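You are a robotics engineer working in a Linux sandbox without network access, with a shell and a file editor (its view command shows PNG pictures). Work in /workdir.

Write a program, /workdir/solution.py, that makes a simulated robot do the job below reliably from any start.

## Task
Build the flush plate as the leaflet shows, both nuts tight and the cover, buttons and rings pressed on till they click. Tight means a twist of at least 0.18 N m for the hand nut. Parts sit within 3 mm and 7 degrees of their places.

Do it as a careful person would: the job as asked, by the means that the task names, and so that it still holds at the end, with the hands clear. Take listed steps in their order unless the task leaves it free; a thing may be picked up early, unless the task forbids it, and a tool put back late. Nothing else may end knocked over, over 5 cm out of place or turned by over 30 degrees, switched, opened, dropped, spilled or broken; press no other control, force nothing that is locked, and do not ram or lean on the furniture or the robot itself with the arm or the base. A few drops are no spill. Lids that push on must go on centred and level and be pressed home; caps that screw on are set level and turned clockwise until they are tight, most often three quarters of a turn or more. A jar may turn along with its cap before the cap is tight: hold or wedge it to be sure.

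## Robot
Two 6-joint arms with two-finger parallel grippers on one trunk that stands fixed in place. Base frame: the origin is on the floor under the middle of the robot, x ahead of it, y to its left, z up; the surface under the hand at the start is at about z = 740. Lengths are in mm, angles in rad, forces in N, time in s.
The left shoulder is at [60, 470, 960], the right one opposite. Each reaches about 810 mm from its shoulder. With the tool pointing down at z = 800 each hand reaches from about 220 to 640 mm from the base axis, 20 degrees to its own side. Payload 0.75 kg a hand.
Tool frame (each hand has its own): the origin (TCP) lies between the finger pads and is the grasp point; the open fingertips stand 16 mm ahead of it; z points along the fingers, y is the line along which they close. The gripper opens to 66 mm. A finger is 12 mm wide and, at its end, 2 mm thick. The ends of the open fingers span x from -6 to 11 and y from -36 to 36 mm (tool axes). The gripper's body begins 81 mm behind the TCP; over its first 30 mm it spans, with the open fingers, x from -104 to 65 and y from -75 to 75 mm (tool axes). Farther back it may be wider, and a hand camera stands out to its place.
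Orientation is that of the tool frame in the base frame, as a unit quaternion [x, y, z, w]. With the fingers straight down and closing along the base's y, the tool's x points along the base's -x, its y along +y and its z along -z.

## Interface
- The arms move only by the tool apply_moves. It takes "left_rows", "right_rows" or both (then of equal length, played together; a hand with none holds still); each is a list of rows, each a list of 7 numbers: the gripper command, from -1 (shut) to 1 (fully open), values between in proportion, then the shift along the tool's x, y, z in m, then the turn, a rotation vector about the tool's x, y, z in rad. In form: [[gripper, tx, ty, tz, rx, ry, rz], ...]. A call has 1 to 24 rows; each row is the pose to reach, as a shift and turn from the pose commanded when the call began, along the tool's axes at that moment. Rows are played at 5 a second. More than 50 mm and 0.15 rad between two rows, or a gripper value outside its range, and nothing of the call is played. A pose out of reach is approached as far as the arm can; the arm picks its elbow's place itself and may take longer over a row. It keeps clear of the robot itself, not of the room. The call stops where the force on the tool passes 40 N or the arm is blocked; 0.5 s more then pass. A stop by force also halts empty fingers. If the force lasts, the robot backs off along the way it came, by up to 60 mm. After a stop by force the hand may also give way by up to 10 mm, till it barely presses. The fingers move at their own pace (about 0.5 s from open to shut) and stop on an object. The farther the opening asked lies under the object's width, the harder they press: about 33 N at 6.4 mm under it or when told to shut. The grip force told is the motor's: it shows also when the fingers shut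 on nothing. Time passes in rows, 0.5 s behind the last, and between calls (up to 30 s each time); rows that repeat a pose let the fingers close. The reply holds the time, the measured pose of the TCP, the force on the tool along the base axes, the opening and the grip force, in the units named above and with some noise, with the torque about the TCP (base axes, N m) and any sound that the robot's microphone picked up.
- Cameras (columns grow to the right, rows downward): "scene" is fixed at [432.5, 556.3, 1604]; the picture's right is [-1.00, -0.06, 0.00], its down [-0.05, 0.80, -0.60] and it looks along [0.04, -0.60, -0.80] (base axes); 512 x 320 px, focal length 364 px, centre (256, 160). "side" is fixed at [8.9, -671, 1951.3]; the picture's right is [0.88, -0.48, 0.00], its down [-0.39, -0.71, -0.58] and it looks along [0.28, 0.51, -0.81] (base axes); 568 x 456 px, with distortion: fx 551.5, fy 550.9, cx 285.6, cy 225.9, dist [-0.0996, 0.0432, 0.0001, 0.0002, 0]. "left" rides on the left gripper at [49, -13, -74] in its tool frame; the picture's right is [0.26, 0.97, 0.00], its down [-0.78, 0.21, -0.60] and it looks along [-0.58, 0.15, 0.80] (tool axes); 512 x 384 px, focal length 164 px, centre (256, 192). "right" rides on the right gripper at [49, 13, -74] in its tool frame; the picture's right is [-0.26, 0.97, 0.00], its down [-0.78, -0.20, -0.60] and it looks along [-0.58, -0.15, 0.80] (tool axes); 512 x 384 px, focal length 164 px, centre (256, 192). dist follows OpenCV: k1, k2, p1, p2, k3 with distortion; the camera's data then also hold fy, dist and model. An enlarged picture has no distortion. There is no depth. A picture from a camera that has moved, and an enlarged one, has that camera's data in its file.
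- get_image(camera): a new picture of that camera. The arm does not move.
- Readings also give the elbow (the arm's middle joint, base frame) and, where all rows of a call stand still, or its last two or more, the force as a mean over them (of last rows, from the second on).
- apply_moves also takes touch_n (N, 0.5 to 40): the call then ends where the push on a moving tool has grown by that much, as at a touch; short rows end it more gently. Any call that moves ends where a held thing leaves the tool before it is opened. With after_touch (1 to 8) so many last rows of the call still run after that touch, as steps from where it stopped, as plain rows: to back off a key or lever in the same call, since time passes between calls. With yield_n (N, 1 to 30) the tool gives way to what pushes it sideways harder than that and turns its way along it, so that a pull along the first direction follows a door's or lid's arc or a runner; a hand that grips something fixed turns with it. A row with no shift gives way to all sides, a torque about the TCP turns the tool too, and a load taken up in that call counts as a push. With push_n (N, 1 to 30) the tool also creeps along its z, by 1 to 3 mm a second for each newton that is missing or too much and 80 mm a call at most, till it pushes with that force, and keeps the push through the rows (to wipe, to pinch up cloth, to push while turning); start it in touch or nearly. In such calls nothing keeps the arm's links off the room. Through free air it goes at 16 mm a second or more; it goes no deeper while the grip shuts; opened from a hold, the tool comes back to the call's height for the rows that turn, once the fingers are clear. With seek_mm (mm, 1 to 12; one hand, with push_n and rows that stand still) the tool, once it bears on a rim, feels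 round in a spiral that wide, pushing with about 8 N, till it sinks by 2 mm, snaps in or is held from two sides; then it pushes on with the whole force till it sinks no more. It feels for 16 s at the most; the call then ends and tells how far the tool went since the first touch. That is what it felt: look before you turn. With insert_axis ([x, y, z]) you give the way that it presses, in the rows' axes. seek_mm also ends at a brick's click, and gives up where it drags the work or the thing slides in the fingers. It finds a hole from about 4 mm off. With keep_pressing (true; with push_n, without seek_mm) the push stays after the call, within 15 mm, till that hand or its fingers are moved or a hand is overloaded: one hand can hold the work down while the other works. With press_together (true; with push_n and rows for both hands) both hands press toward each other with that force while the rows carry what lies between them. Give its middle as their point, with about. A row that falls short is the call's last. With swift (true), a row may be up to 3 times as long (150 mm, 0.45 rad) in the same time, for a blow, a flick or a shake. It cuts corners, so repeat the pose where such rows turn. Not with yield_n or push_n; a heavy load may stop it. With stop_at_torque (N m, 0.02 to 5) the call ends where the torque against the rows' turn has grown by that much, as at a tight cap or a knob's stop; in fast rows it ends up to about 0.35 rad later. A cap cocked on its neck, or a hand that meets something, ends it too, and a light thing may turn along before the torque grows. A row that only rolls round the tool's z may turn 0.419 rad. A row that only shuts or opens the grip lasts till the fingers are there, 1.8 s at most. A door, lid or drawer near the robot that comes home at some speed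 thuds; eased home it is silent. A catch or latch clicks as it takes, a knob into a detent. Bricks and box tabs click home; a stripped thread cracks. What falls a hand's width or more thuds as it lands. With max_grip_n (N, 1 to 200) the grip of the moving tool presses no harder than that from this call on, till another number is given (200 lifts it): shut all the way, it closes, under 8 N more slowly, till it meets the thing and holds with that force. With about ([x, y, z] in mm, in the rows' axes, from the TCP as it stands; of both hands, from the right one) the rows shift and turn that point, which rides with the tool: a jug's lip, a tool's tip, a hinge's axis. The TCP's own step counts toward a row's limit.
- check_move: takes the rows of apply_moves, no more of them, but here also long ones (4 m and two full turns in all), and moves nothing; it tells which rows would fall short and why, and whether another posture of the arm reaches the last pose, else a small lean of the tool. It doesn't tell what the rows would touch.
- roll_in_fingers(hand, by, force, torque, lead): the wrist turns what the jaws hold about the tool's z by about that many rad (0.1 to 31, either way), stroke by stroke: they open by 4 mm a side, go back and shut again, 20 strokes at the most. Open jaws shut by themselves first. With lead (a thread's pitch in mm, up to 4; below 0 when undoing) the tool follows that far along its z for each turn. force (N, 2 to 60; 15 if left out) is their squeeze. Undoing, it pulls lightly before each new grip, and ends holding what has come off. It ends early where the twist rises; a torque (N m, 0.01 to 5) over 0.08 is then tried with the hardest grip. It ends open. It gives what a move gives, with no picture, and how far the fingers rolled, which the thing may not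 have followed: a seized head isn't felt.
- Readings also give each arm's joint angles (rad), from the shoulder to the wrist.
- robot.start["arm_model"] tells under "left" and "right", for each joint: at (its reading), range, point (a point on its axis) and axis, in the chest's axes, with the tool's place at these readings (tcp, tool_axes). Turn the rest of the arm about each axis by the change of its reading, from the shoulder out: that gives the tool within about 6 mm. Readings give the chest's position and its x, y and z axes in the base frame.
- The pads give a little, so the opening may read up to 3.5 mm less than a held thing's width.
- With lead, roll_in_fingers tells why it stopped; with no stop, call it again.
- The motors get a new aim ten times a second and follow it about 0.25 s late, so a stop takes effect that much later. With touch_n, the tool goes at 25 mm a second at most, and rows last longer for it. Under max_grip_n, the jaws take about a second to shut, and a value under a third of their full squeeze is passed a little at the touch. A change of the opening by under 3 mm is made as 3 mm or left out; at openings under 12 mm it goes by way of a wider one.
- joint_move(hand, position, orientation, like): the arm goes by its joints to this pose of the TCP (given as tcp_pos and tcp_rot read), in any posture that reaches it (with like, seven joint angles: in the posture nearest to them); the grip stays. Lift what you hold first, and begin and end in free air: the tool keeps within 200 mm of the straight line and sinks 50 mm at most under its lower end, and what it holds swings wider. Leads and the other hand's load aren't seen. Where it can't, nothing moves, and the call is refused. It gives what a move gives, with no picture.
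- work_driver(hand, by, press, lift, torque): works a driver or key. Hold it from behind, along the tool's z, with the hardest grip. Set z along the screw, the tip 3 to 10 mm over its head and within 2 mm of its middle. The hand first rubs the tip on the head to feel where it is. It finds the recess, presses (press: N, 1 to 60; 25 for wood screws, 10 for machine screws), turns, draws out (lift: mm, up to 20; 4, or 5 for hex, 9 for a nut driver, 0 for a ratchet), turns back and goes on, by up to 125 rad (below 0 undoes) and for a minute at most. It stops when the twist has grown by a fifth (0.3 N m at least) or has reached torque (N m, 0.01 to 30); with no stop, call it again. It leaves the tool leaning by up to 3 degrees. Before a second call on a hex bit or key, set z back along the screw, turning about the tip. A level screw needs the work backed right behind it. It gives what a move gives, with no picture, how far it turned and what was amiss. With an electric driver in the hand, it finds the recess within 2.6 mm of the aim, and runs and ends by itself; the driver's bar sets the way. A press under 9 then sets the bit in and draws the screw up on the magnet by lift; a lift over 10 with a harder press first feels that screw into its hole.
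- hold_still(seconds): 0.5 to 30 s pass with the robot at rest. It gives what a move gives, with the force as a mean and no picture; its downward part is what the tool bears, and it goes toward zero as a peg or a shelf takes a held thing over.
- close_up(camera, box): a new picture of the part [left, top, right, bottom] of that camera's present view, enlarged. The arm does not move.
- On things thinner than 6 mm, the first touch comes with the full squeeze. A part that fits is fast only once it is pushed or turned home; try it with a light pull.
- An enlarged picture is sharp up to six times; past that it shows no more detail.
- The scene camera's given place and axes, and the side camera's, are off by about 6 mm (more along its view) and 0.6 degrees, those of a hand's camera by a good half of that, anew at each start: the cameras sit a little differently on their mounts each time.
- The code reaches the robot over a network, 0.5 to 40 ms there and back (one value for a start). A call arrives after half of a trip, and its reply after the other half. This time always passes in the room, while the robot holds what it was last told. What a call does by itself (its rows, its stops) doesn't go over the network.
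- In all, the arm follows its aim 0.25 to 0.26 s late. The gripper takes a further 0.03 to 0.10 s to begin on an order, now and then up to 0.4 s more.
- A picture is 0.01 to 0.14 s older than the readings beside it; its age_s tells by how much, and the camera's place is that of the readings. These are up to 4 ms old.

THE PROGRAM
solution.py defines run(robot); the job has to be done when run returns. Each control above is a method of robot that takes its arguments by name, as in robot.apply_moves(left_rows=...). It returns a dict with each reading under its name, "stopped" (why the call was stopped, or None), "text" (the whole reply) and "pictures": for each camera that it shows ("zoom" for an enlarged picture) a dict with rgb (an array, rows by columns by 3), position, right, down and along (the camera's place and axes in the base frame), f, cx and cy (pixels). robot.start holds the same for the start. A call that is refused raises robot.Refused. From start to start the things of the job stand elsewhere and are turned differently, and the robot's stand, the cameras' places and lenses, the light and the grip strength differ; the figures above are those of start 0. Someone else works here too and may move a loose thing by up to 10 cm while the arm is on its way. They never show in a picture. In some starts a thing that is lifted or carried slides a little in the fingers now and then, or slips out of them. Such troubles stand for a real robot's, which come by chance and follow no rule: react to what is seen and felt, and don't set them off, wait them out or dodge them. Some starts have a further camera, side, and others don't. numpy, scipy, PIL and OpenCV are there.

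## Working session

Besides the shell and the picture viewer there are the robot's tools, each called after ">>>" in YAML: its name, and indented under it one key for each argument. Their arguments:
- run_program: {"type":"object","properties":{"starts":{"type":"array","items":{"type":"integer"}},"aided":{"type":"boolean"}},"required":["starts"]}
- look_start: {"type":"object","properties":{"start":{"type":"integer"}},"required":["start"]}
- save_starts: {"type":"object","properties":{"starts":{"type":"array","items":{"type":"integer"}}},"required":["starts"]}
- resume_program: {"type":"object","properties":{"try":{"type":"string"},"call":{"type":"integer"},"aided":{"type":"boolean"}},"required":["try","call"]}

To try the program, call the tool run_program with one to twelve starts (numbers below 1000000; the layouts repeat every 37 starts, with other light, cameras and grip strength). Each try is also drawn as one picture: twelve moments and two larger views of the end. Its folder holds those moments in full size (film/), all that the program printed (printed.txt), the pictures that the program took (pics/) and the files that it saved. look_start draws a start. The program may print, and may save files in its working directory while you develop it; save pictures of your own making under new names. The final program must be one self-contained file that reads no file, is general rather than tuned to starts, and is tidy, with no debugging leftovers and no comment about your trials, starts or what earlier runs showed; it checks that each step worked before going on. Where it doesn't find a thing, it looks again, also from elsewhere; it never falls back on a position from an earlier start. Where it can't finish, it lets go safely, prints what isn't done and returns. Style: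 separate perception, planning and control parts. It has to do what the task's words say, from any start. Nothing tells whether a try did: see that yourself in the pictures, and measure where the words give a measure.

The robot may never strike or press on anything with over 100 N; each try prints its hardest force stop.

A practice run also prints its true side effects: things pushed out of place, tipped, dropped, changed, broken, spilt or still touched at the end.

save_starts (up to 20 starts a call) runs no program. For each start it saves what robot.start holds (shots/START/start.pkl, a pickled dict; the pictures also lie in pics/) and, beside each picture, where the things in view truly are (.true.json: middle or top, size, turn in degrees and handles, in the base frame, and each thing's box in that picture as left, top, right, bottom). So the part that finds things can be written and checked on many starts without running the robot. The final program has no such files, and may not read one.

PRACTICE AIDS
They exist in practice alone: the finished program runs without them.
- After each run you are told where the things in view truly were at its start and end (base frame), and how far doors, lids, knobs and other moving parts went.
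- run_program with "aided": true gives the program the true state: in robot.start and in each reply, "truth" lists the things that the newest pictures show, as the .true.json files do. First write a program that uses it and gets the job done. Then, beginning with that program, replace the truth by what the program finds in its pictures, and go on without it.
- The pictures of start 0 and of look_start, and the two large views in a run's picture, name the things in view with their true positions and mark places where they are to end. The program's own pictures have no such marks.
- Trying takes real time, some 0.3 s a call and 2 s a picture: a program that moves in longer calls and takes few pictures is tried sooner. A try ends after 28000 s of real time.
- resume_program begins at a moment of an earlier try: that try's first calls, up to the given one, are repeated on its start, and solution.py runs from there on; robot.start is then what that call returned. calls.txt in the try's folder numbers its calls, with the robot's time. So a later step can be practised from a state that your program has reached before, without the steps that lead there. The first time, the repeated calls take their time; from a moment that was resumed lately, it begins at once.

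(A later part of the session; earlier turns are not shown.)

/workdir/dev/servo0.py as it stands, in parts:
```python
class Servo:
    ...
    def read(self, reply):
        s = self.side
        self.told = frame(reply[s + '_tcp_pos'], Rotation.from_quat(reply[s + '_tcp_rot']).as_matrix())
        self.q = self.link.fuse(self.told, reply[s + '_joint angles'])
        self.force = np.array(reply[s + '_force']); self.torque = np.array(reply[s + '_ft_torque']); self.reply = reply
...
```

View /tmp/s.png

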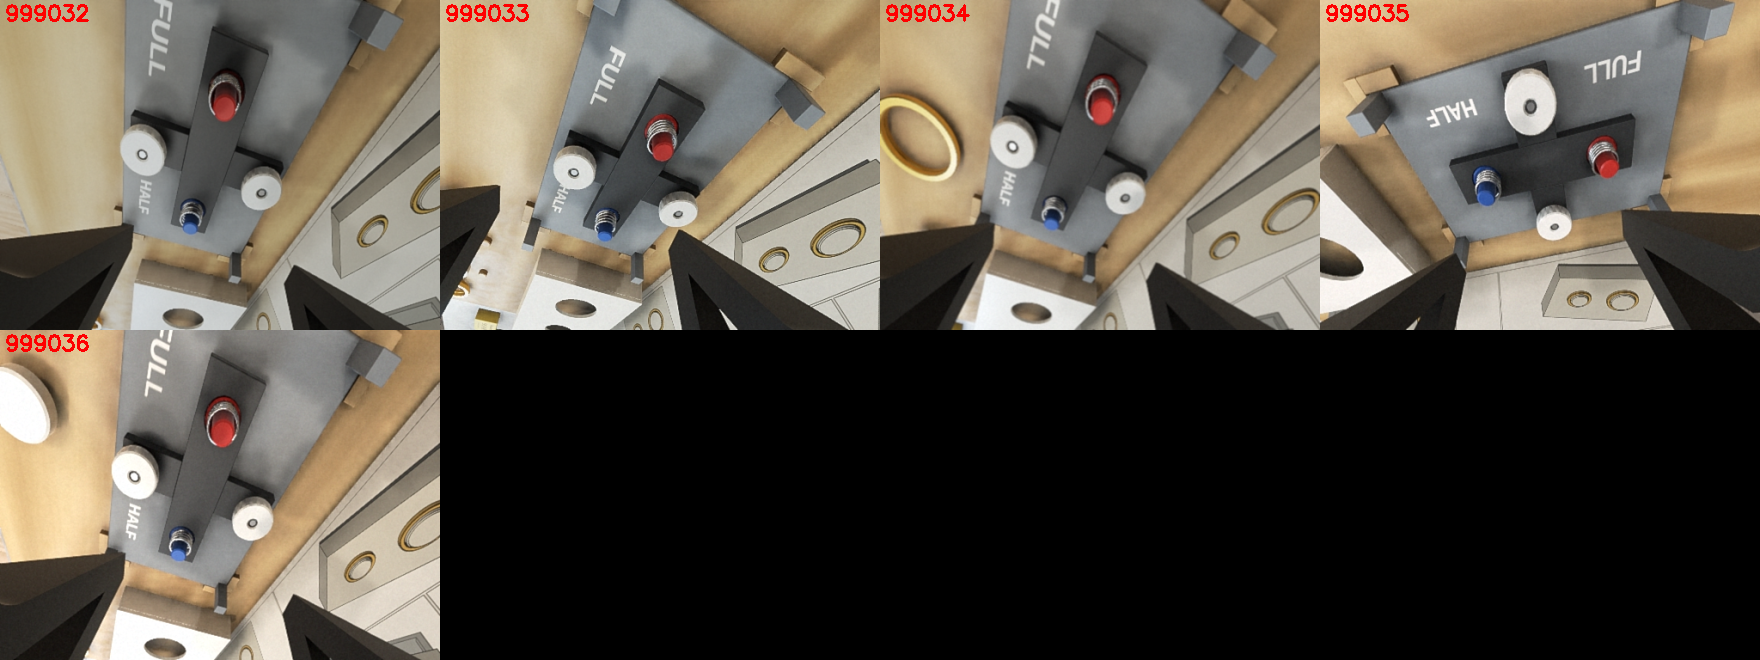

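View /workdir/runs/083_start999035/film.png

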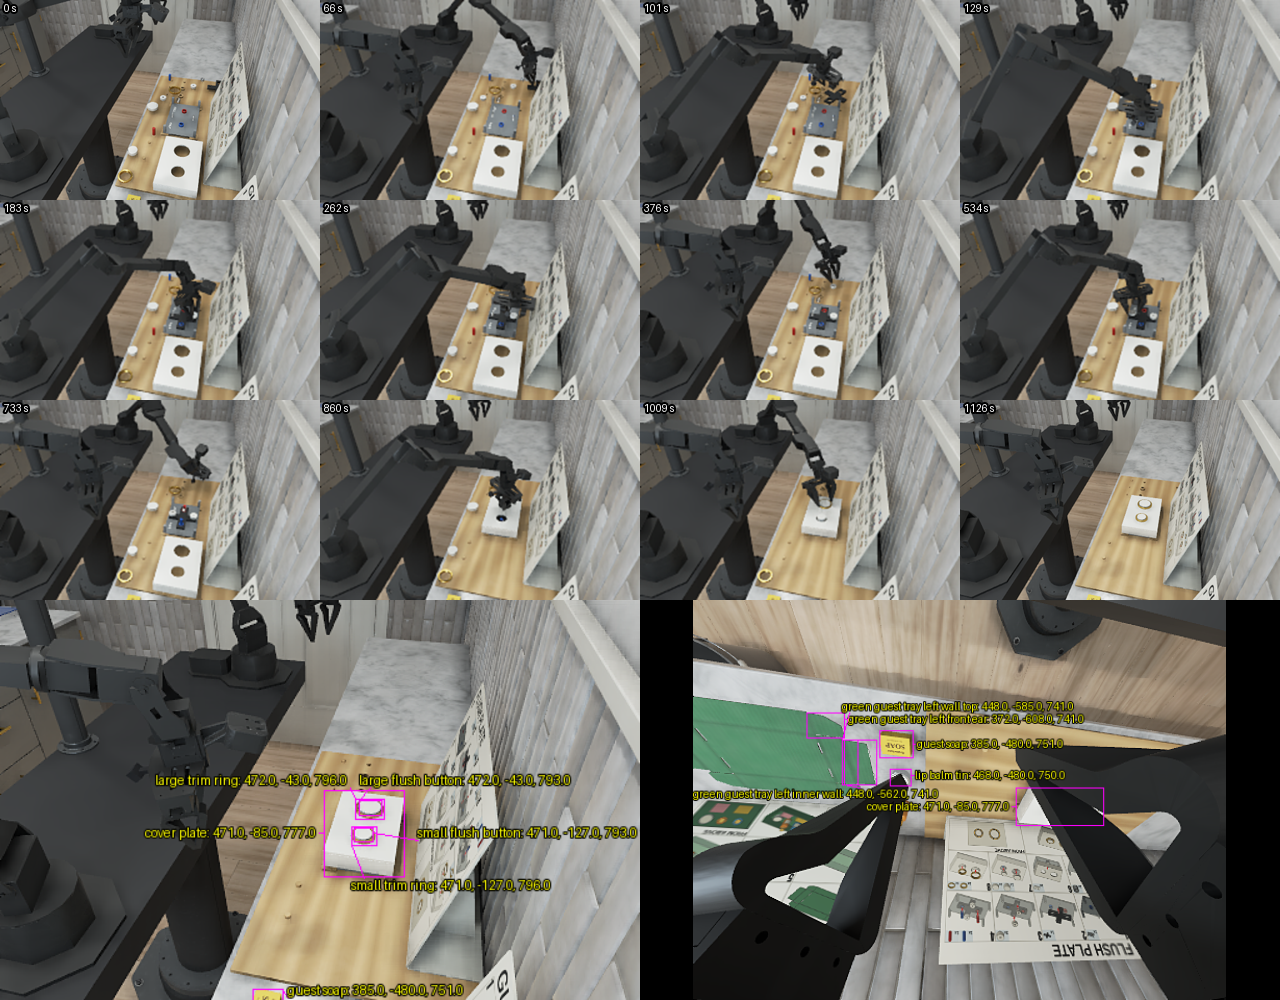

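```bash
cd /workdir && for d in runs/079_* runs/080_* runs/081_* runs/082_* runs/083_*; do cmp -s $d/solution.py solution.py || echo "DIFFERENT $d"; echo "$(basename $d): $(tr '\n' '|' < $d/printed.txt)"; done; echo; python -m pyflakes solution.py 2>&1 | head; python -c "import ast;ast.parse(open('solution.py').read());print('parses')"
```

```text
079_start111003: The flush plate is built.|
079_start111007: The flush plate is built.|
079_start111011: The flush plate is built.|
079_start111019: Trying again: the cover plate is not where it was expected.|The flush plate is built.|
079_start111026: Trying again: the spring on the blue rod does not go in.|The flush plate is built.|
079_start111030: The flush plate is built.|
079_start222012: Trying again: the left arm did not get through: stopped in row 4 (left hand): the held thing left the tool; the commanded pose is now the measured one.|The flush plate is built.|
079_start222023: Trying again: the left arm did not get through: stopped in row 4 (left hand): the held thing left the tool; the commanded pose is now the measured one.|Trying again: the cross brace is not where it was expected.|The flush plate is built.|
080_start666000: Trying again: the small flush button is not where it was expected.|The flush plate is built.|
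080_start666001: The flush plate is built.|
080_start666002: Trying again: the left arm did not get through: stopped in row 5 (left hand): the held thing left the tool; the commanded pose is now the measured one.|The flush plate is built.|
080_start666004: The flush plate is built.|
080_start666005: Trying again: the far hand nut is not where it was expected.|The flush plate is built.|
080_start666006: The flush plate is built.|
080_start666008: The flush plate is built.|
080_start666009: Trying again: the cover plate is not where it was expected.|The flush plate is built.|
081_start777010: The flush plate is built.|
081_start777013: Trying again: the spring on the blue rod does not go in.|Trying again: the small trim ring slipped out of the fingers.|The flush plate is built.|
081_start777014: The flush plate is built.|
081_start777015: The flush plate is built.|
081_start777016: Trying again: the right arm did not get through: stopped in row 5 (right hand): the held thing left the tool; the commanded pose is now the measured one.|The flush plate is built.|
081_start777017: The flush plate is built.|
081_start777018: The flush plate is built.|
081_start777020: Trying again: the far hand nut is not where it was expected.|Trying again: the large trim ring has turned in the fingers.|The flush plate is built.|
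082_start888021: Trying again: the spring on the blue rod is not where it was expected.|The flush plate is built.|
082_start888022: The flush plate is built.|
082_start888024: Trying again: the right arm did not get through: stopped in row 1 (right hand): the held thing left the tool; the commanded pose is now the measured one.|Trying again: the cover plate is not where it was expected.|The flush plate is built.|
082_start888025: Trying again: the large flush button is not where it was expected.|The flush plate is built.|
082_start888027: The flush plate is built.|
082_start888028: The flush plate is built.|
082_start888029: Trying again: the near hand nut is not where it was expected.|The flush plate is built.|
082_start888031: Trying again: the small flush button is not where it was expected.|The flush plate is built.|
083_start999032: Trying again: the cover plate is not where it was expected.|The flush plate is built.|
083_start999033: Trying again: the spring on the blue rod does not go in.|The flush plate is built.|
083_start999034: The flush plate is built.|
083_start999035: The flush plate is built.|
083_start999036: Trying again: the near hand nut is not where it was expected.|The flush plate is built.|

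python3.13: No module named pyflakes
parses
```

```bash
cd /workdir && sed -n 1,20p solution.py && grep -n "#" solution.py | cut -c1-170 | head -150; grep -n "print(" solution.py; tail -45 solution.py
```

```text
"""Builds the flush plate with two arms, guided by the hand cameras.

The file has five parts: geometry, models of the things and of the robot, perception, planning
and control. Lengths are in mm, angles in rad. Poses are 4 x 4 matrices. The "work frame" has its
origin under the middle of the back plate, on top of the board, with x toward the wall and z up.
"""
from contextlib import suppress
from functools import partial

import cv2
import numpy as np
from scipy.ndimage import distance_transform_edt, gaussian_filter1d
from scipy.spatial import ConvexHull, cKDTree
from scipy.spatial.transform import Rotation

# ======================================================================================
# Geometry
# ======================================================================================

X, Y, Z = np.eye(3)
16:# ======================================================================================
17:# Geometry
18:# ======================================================================================
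107:# ======================================================================================
108:# Models of the things and of the robot
109:# ======================================================================================
247:# The back plate and what goes on it. Heights count from the board.
249:PITCH = 42.0  # studs (along x), sockets and cover holes (along y) lie this far from the middle
251:COUNTER, BOARD_HEIGHT = -9.0, 749.0  # the counter's top, and the board's height over the floor
359:PINCH = np.array([2.6, 0, 10])  # the middle of the pads' ends, in the tool frame
360:TIP = np.array([7.6, 0, 16])  # the edge of the fingertips that is lowest when the tool leans
390:# Boxes round the gripper's body, its camera, its bracket and the wrist, and how finely to sample each.
415:# Colours as logarithms relative to the board's wood: brightness, red over green and blue over green,
416:# and how far each may stray.
497:        if self.kind is SPRING:  # coils show their place less exactly, but this near they must be round the rod
561:        self.low[[2, 4]] = 0.12  # the elbow and the wrist stay bent, so that they cannot flip over
614:# ======================================================================================
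615:# Perception
616:# ======================================================================================
801:            # Neighbouring samples err alike, so each counts for a fifth.
936:SURE, LIKELY, DOUBTFUL = 0.42, 0.3, 0.25  # evidence for a part
1135:# ======================================================================================
1136:# Planning
1137:# ======================================================================================
1140:NEAREST_WRIST = 200.0  # along the base's x, to stay clear of the trunk
1141:TRAVEL_HEIGHT = 80.0  # of the fingertips and of what they hold
1142:STROKE_STEP = 0.135  # turn round a nut in one row
1143:TRAVEL_STEP = np.array([0.06, 0.06, 0.1, 0.12, 0.12, 0.13])  # of each joint in one row
1164:    if kind is COVER:  # a finger that leans far fits into a hole only farther on and farther from its rim
1430:# ======================================================================================
1431:# Control
1432:# ======================================================================================
1445:    STEP = np.array([0.5, 0.5, 0.8, 1.2, 1.2, 1.5]) / 1000  # the least turn that is worth an order
1446:    STIFFNESS = np.array([43, 265, 227, 78, 37, 10.4]) * 1000  # N mm per rad
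1607:        across = unit(jacobian[:3, 0])  # the waist is soft, so friction takes more of this way
1647:# What each arm's camera looks at to survey the work place: x, y, its distance and the tool's lean.
1650:TWIST, LEAST_TWIST = 0.28, 0.21  # N m at which a nut is left: as a rule, and where the pads slip before that
1651:NUT_SQUEEZE = 31.0  # at which the pads slip round a nut before its thread can suffer
1663:    # ----- Moving about and looking -----
1736:    # ----- Finding the parts -----
1805:    # ----- Fine moves -----
1843:    # ----- Taking and setting down -----
1912:                # Coils show their distance poorly; standing on the rod, the spring's height tells it.
1914:            # Drawn back askew, a part would jam and pull along what it is on.
1973:    # ----- Fastening -----
2089:    # ----- The job -----
2099:                print('Trying again: %s.' % trouble)
2160:            print('The flush plate is built.')
2162:            print('Not done: %s. Still to fit: %s.'
2168:                print('While clearing up: %s.' % trouble)
                self.release(arm)
                self.see_part(arm, ring, (2, 2, 3), 0.08)
            elif arm.load:
                self.set_down(arm, plan_rest(arm, self.scene.obstacles()))

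    def inspect(self, parts):
        """Looks over fitted parts from three sides, and loses those that do not show in their places."""
        pictures = self.look_closer(Z * 25, 65)
        for part in parts:
            evidence = self.scene.evidence(pictures, part.kind, part.pose, self.scene.things(part))[0]
            if evidence is not None and evidence < DOUBTFUL:
                part.lose()
        return True

    def assemble(self, parts):
        """Fits parts in their order, looks them over, and fits again what has come off."""
        for part in parts:
            self.fit(part)
        for _ in range(3):
            self.persist(partial(self.inspect, parts), 'the work could not be looked over')
            loose = [part for part in parts if not part.seated]
            if not loose:
                break
            for part in loose:
                self.fit(part)

    def build(self):
        self.get_bearings()
        hidden = [part.kind for part in self.scene.parts].index(COVER)
        try:
            self.assemble(self.scene.parts[:hidden])
            self.assemble(self.scene.parts[hidden:])
            print('The flush plate is built.')
        except Lost as reason:
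            print('Not done: %s. Still to fit: %s.'
                  % (reason, ', '.join(part.name for part in self.scene.parts if not part.seated)))
        for step in [self.empty_hands] * 2 + [partial(self.park, arm) for arm in self.arms] * 2:
            try:
                step()
            except self.troubles as trouble:
                print('While clearing up: %s.' % trouble)


def run(robot):
    Builder(robot).build()
```

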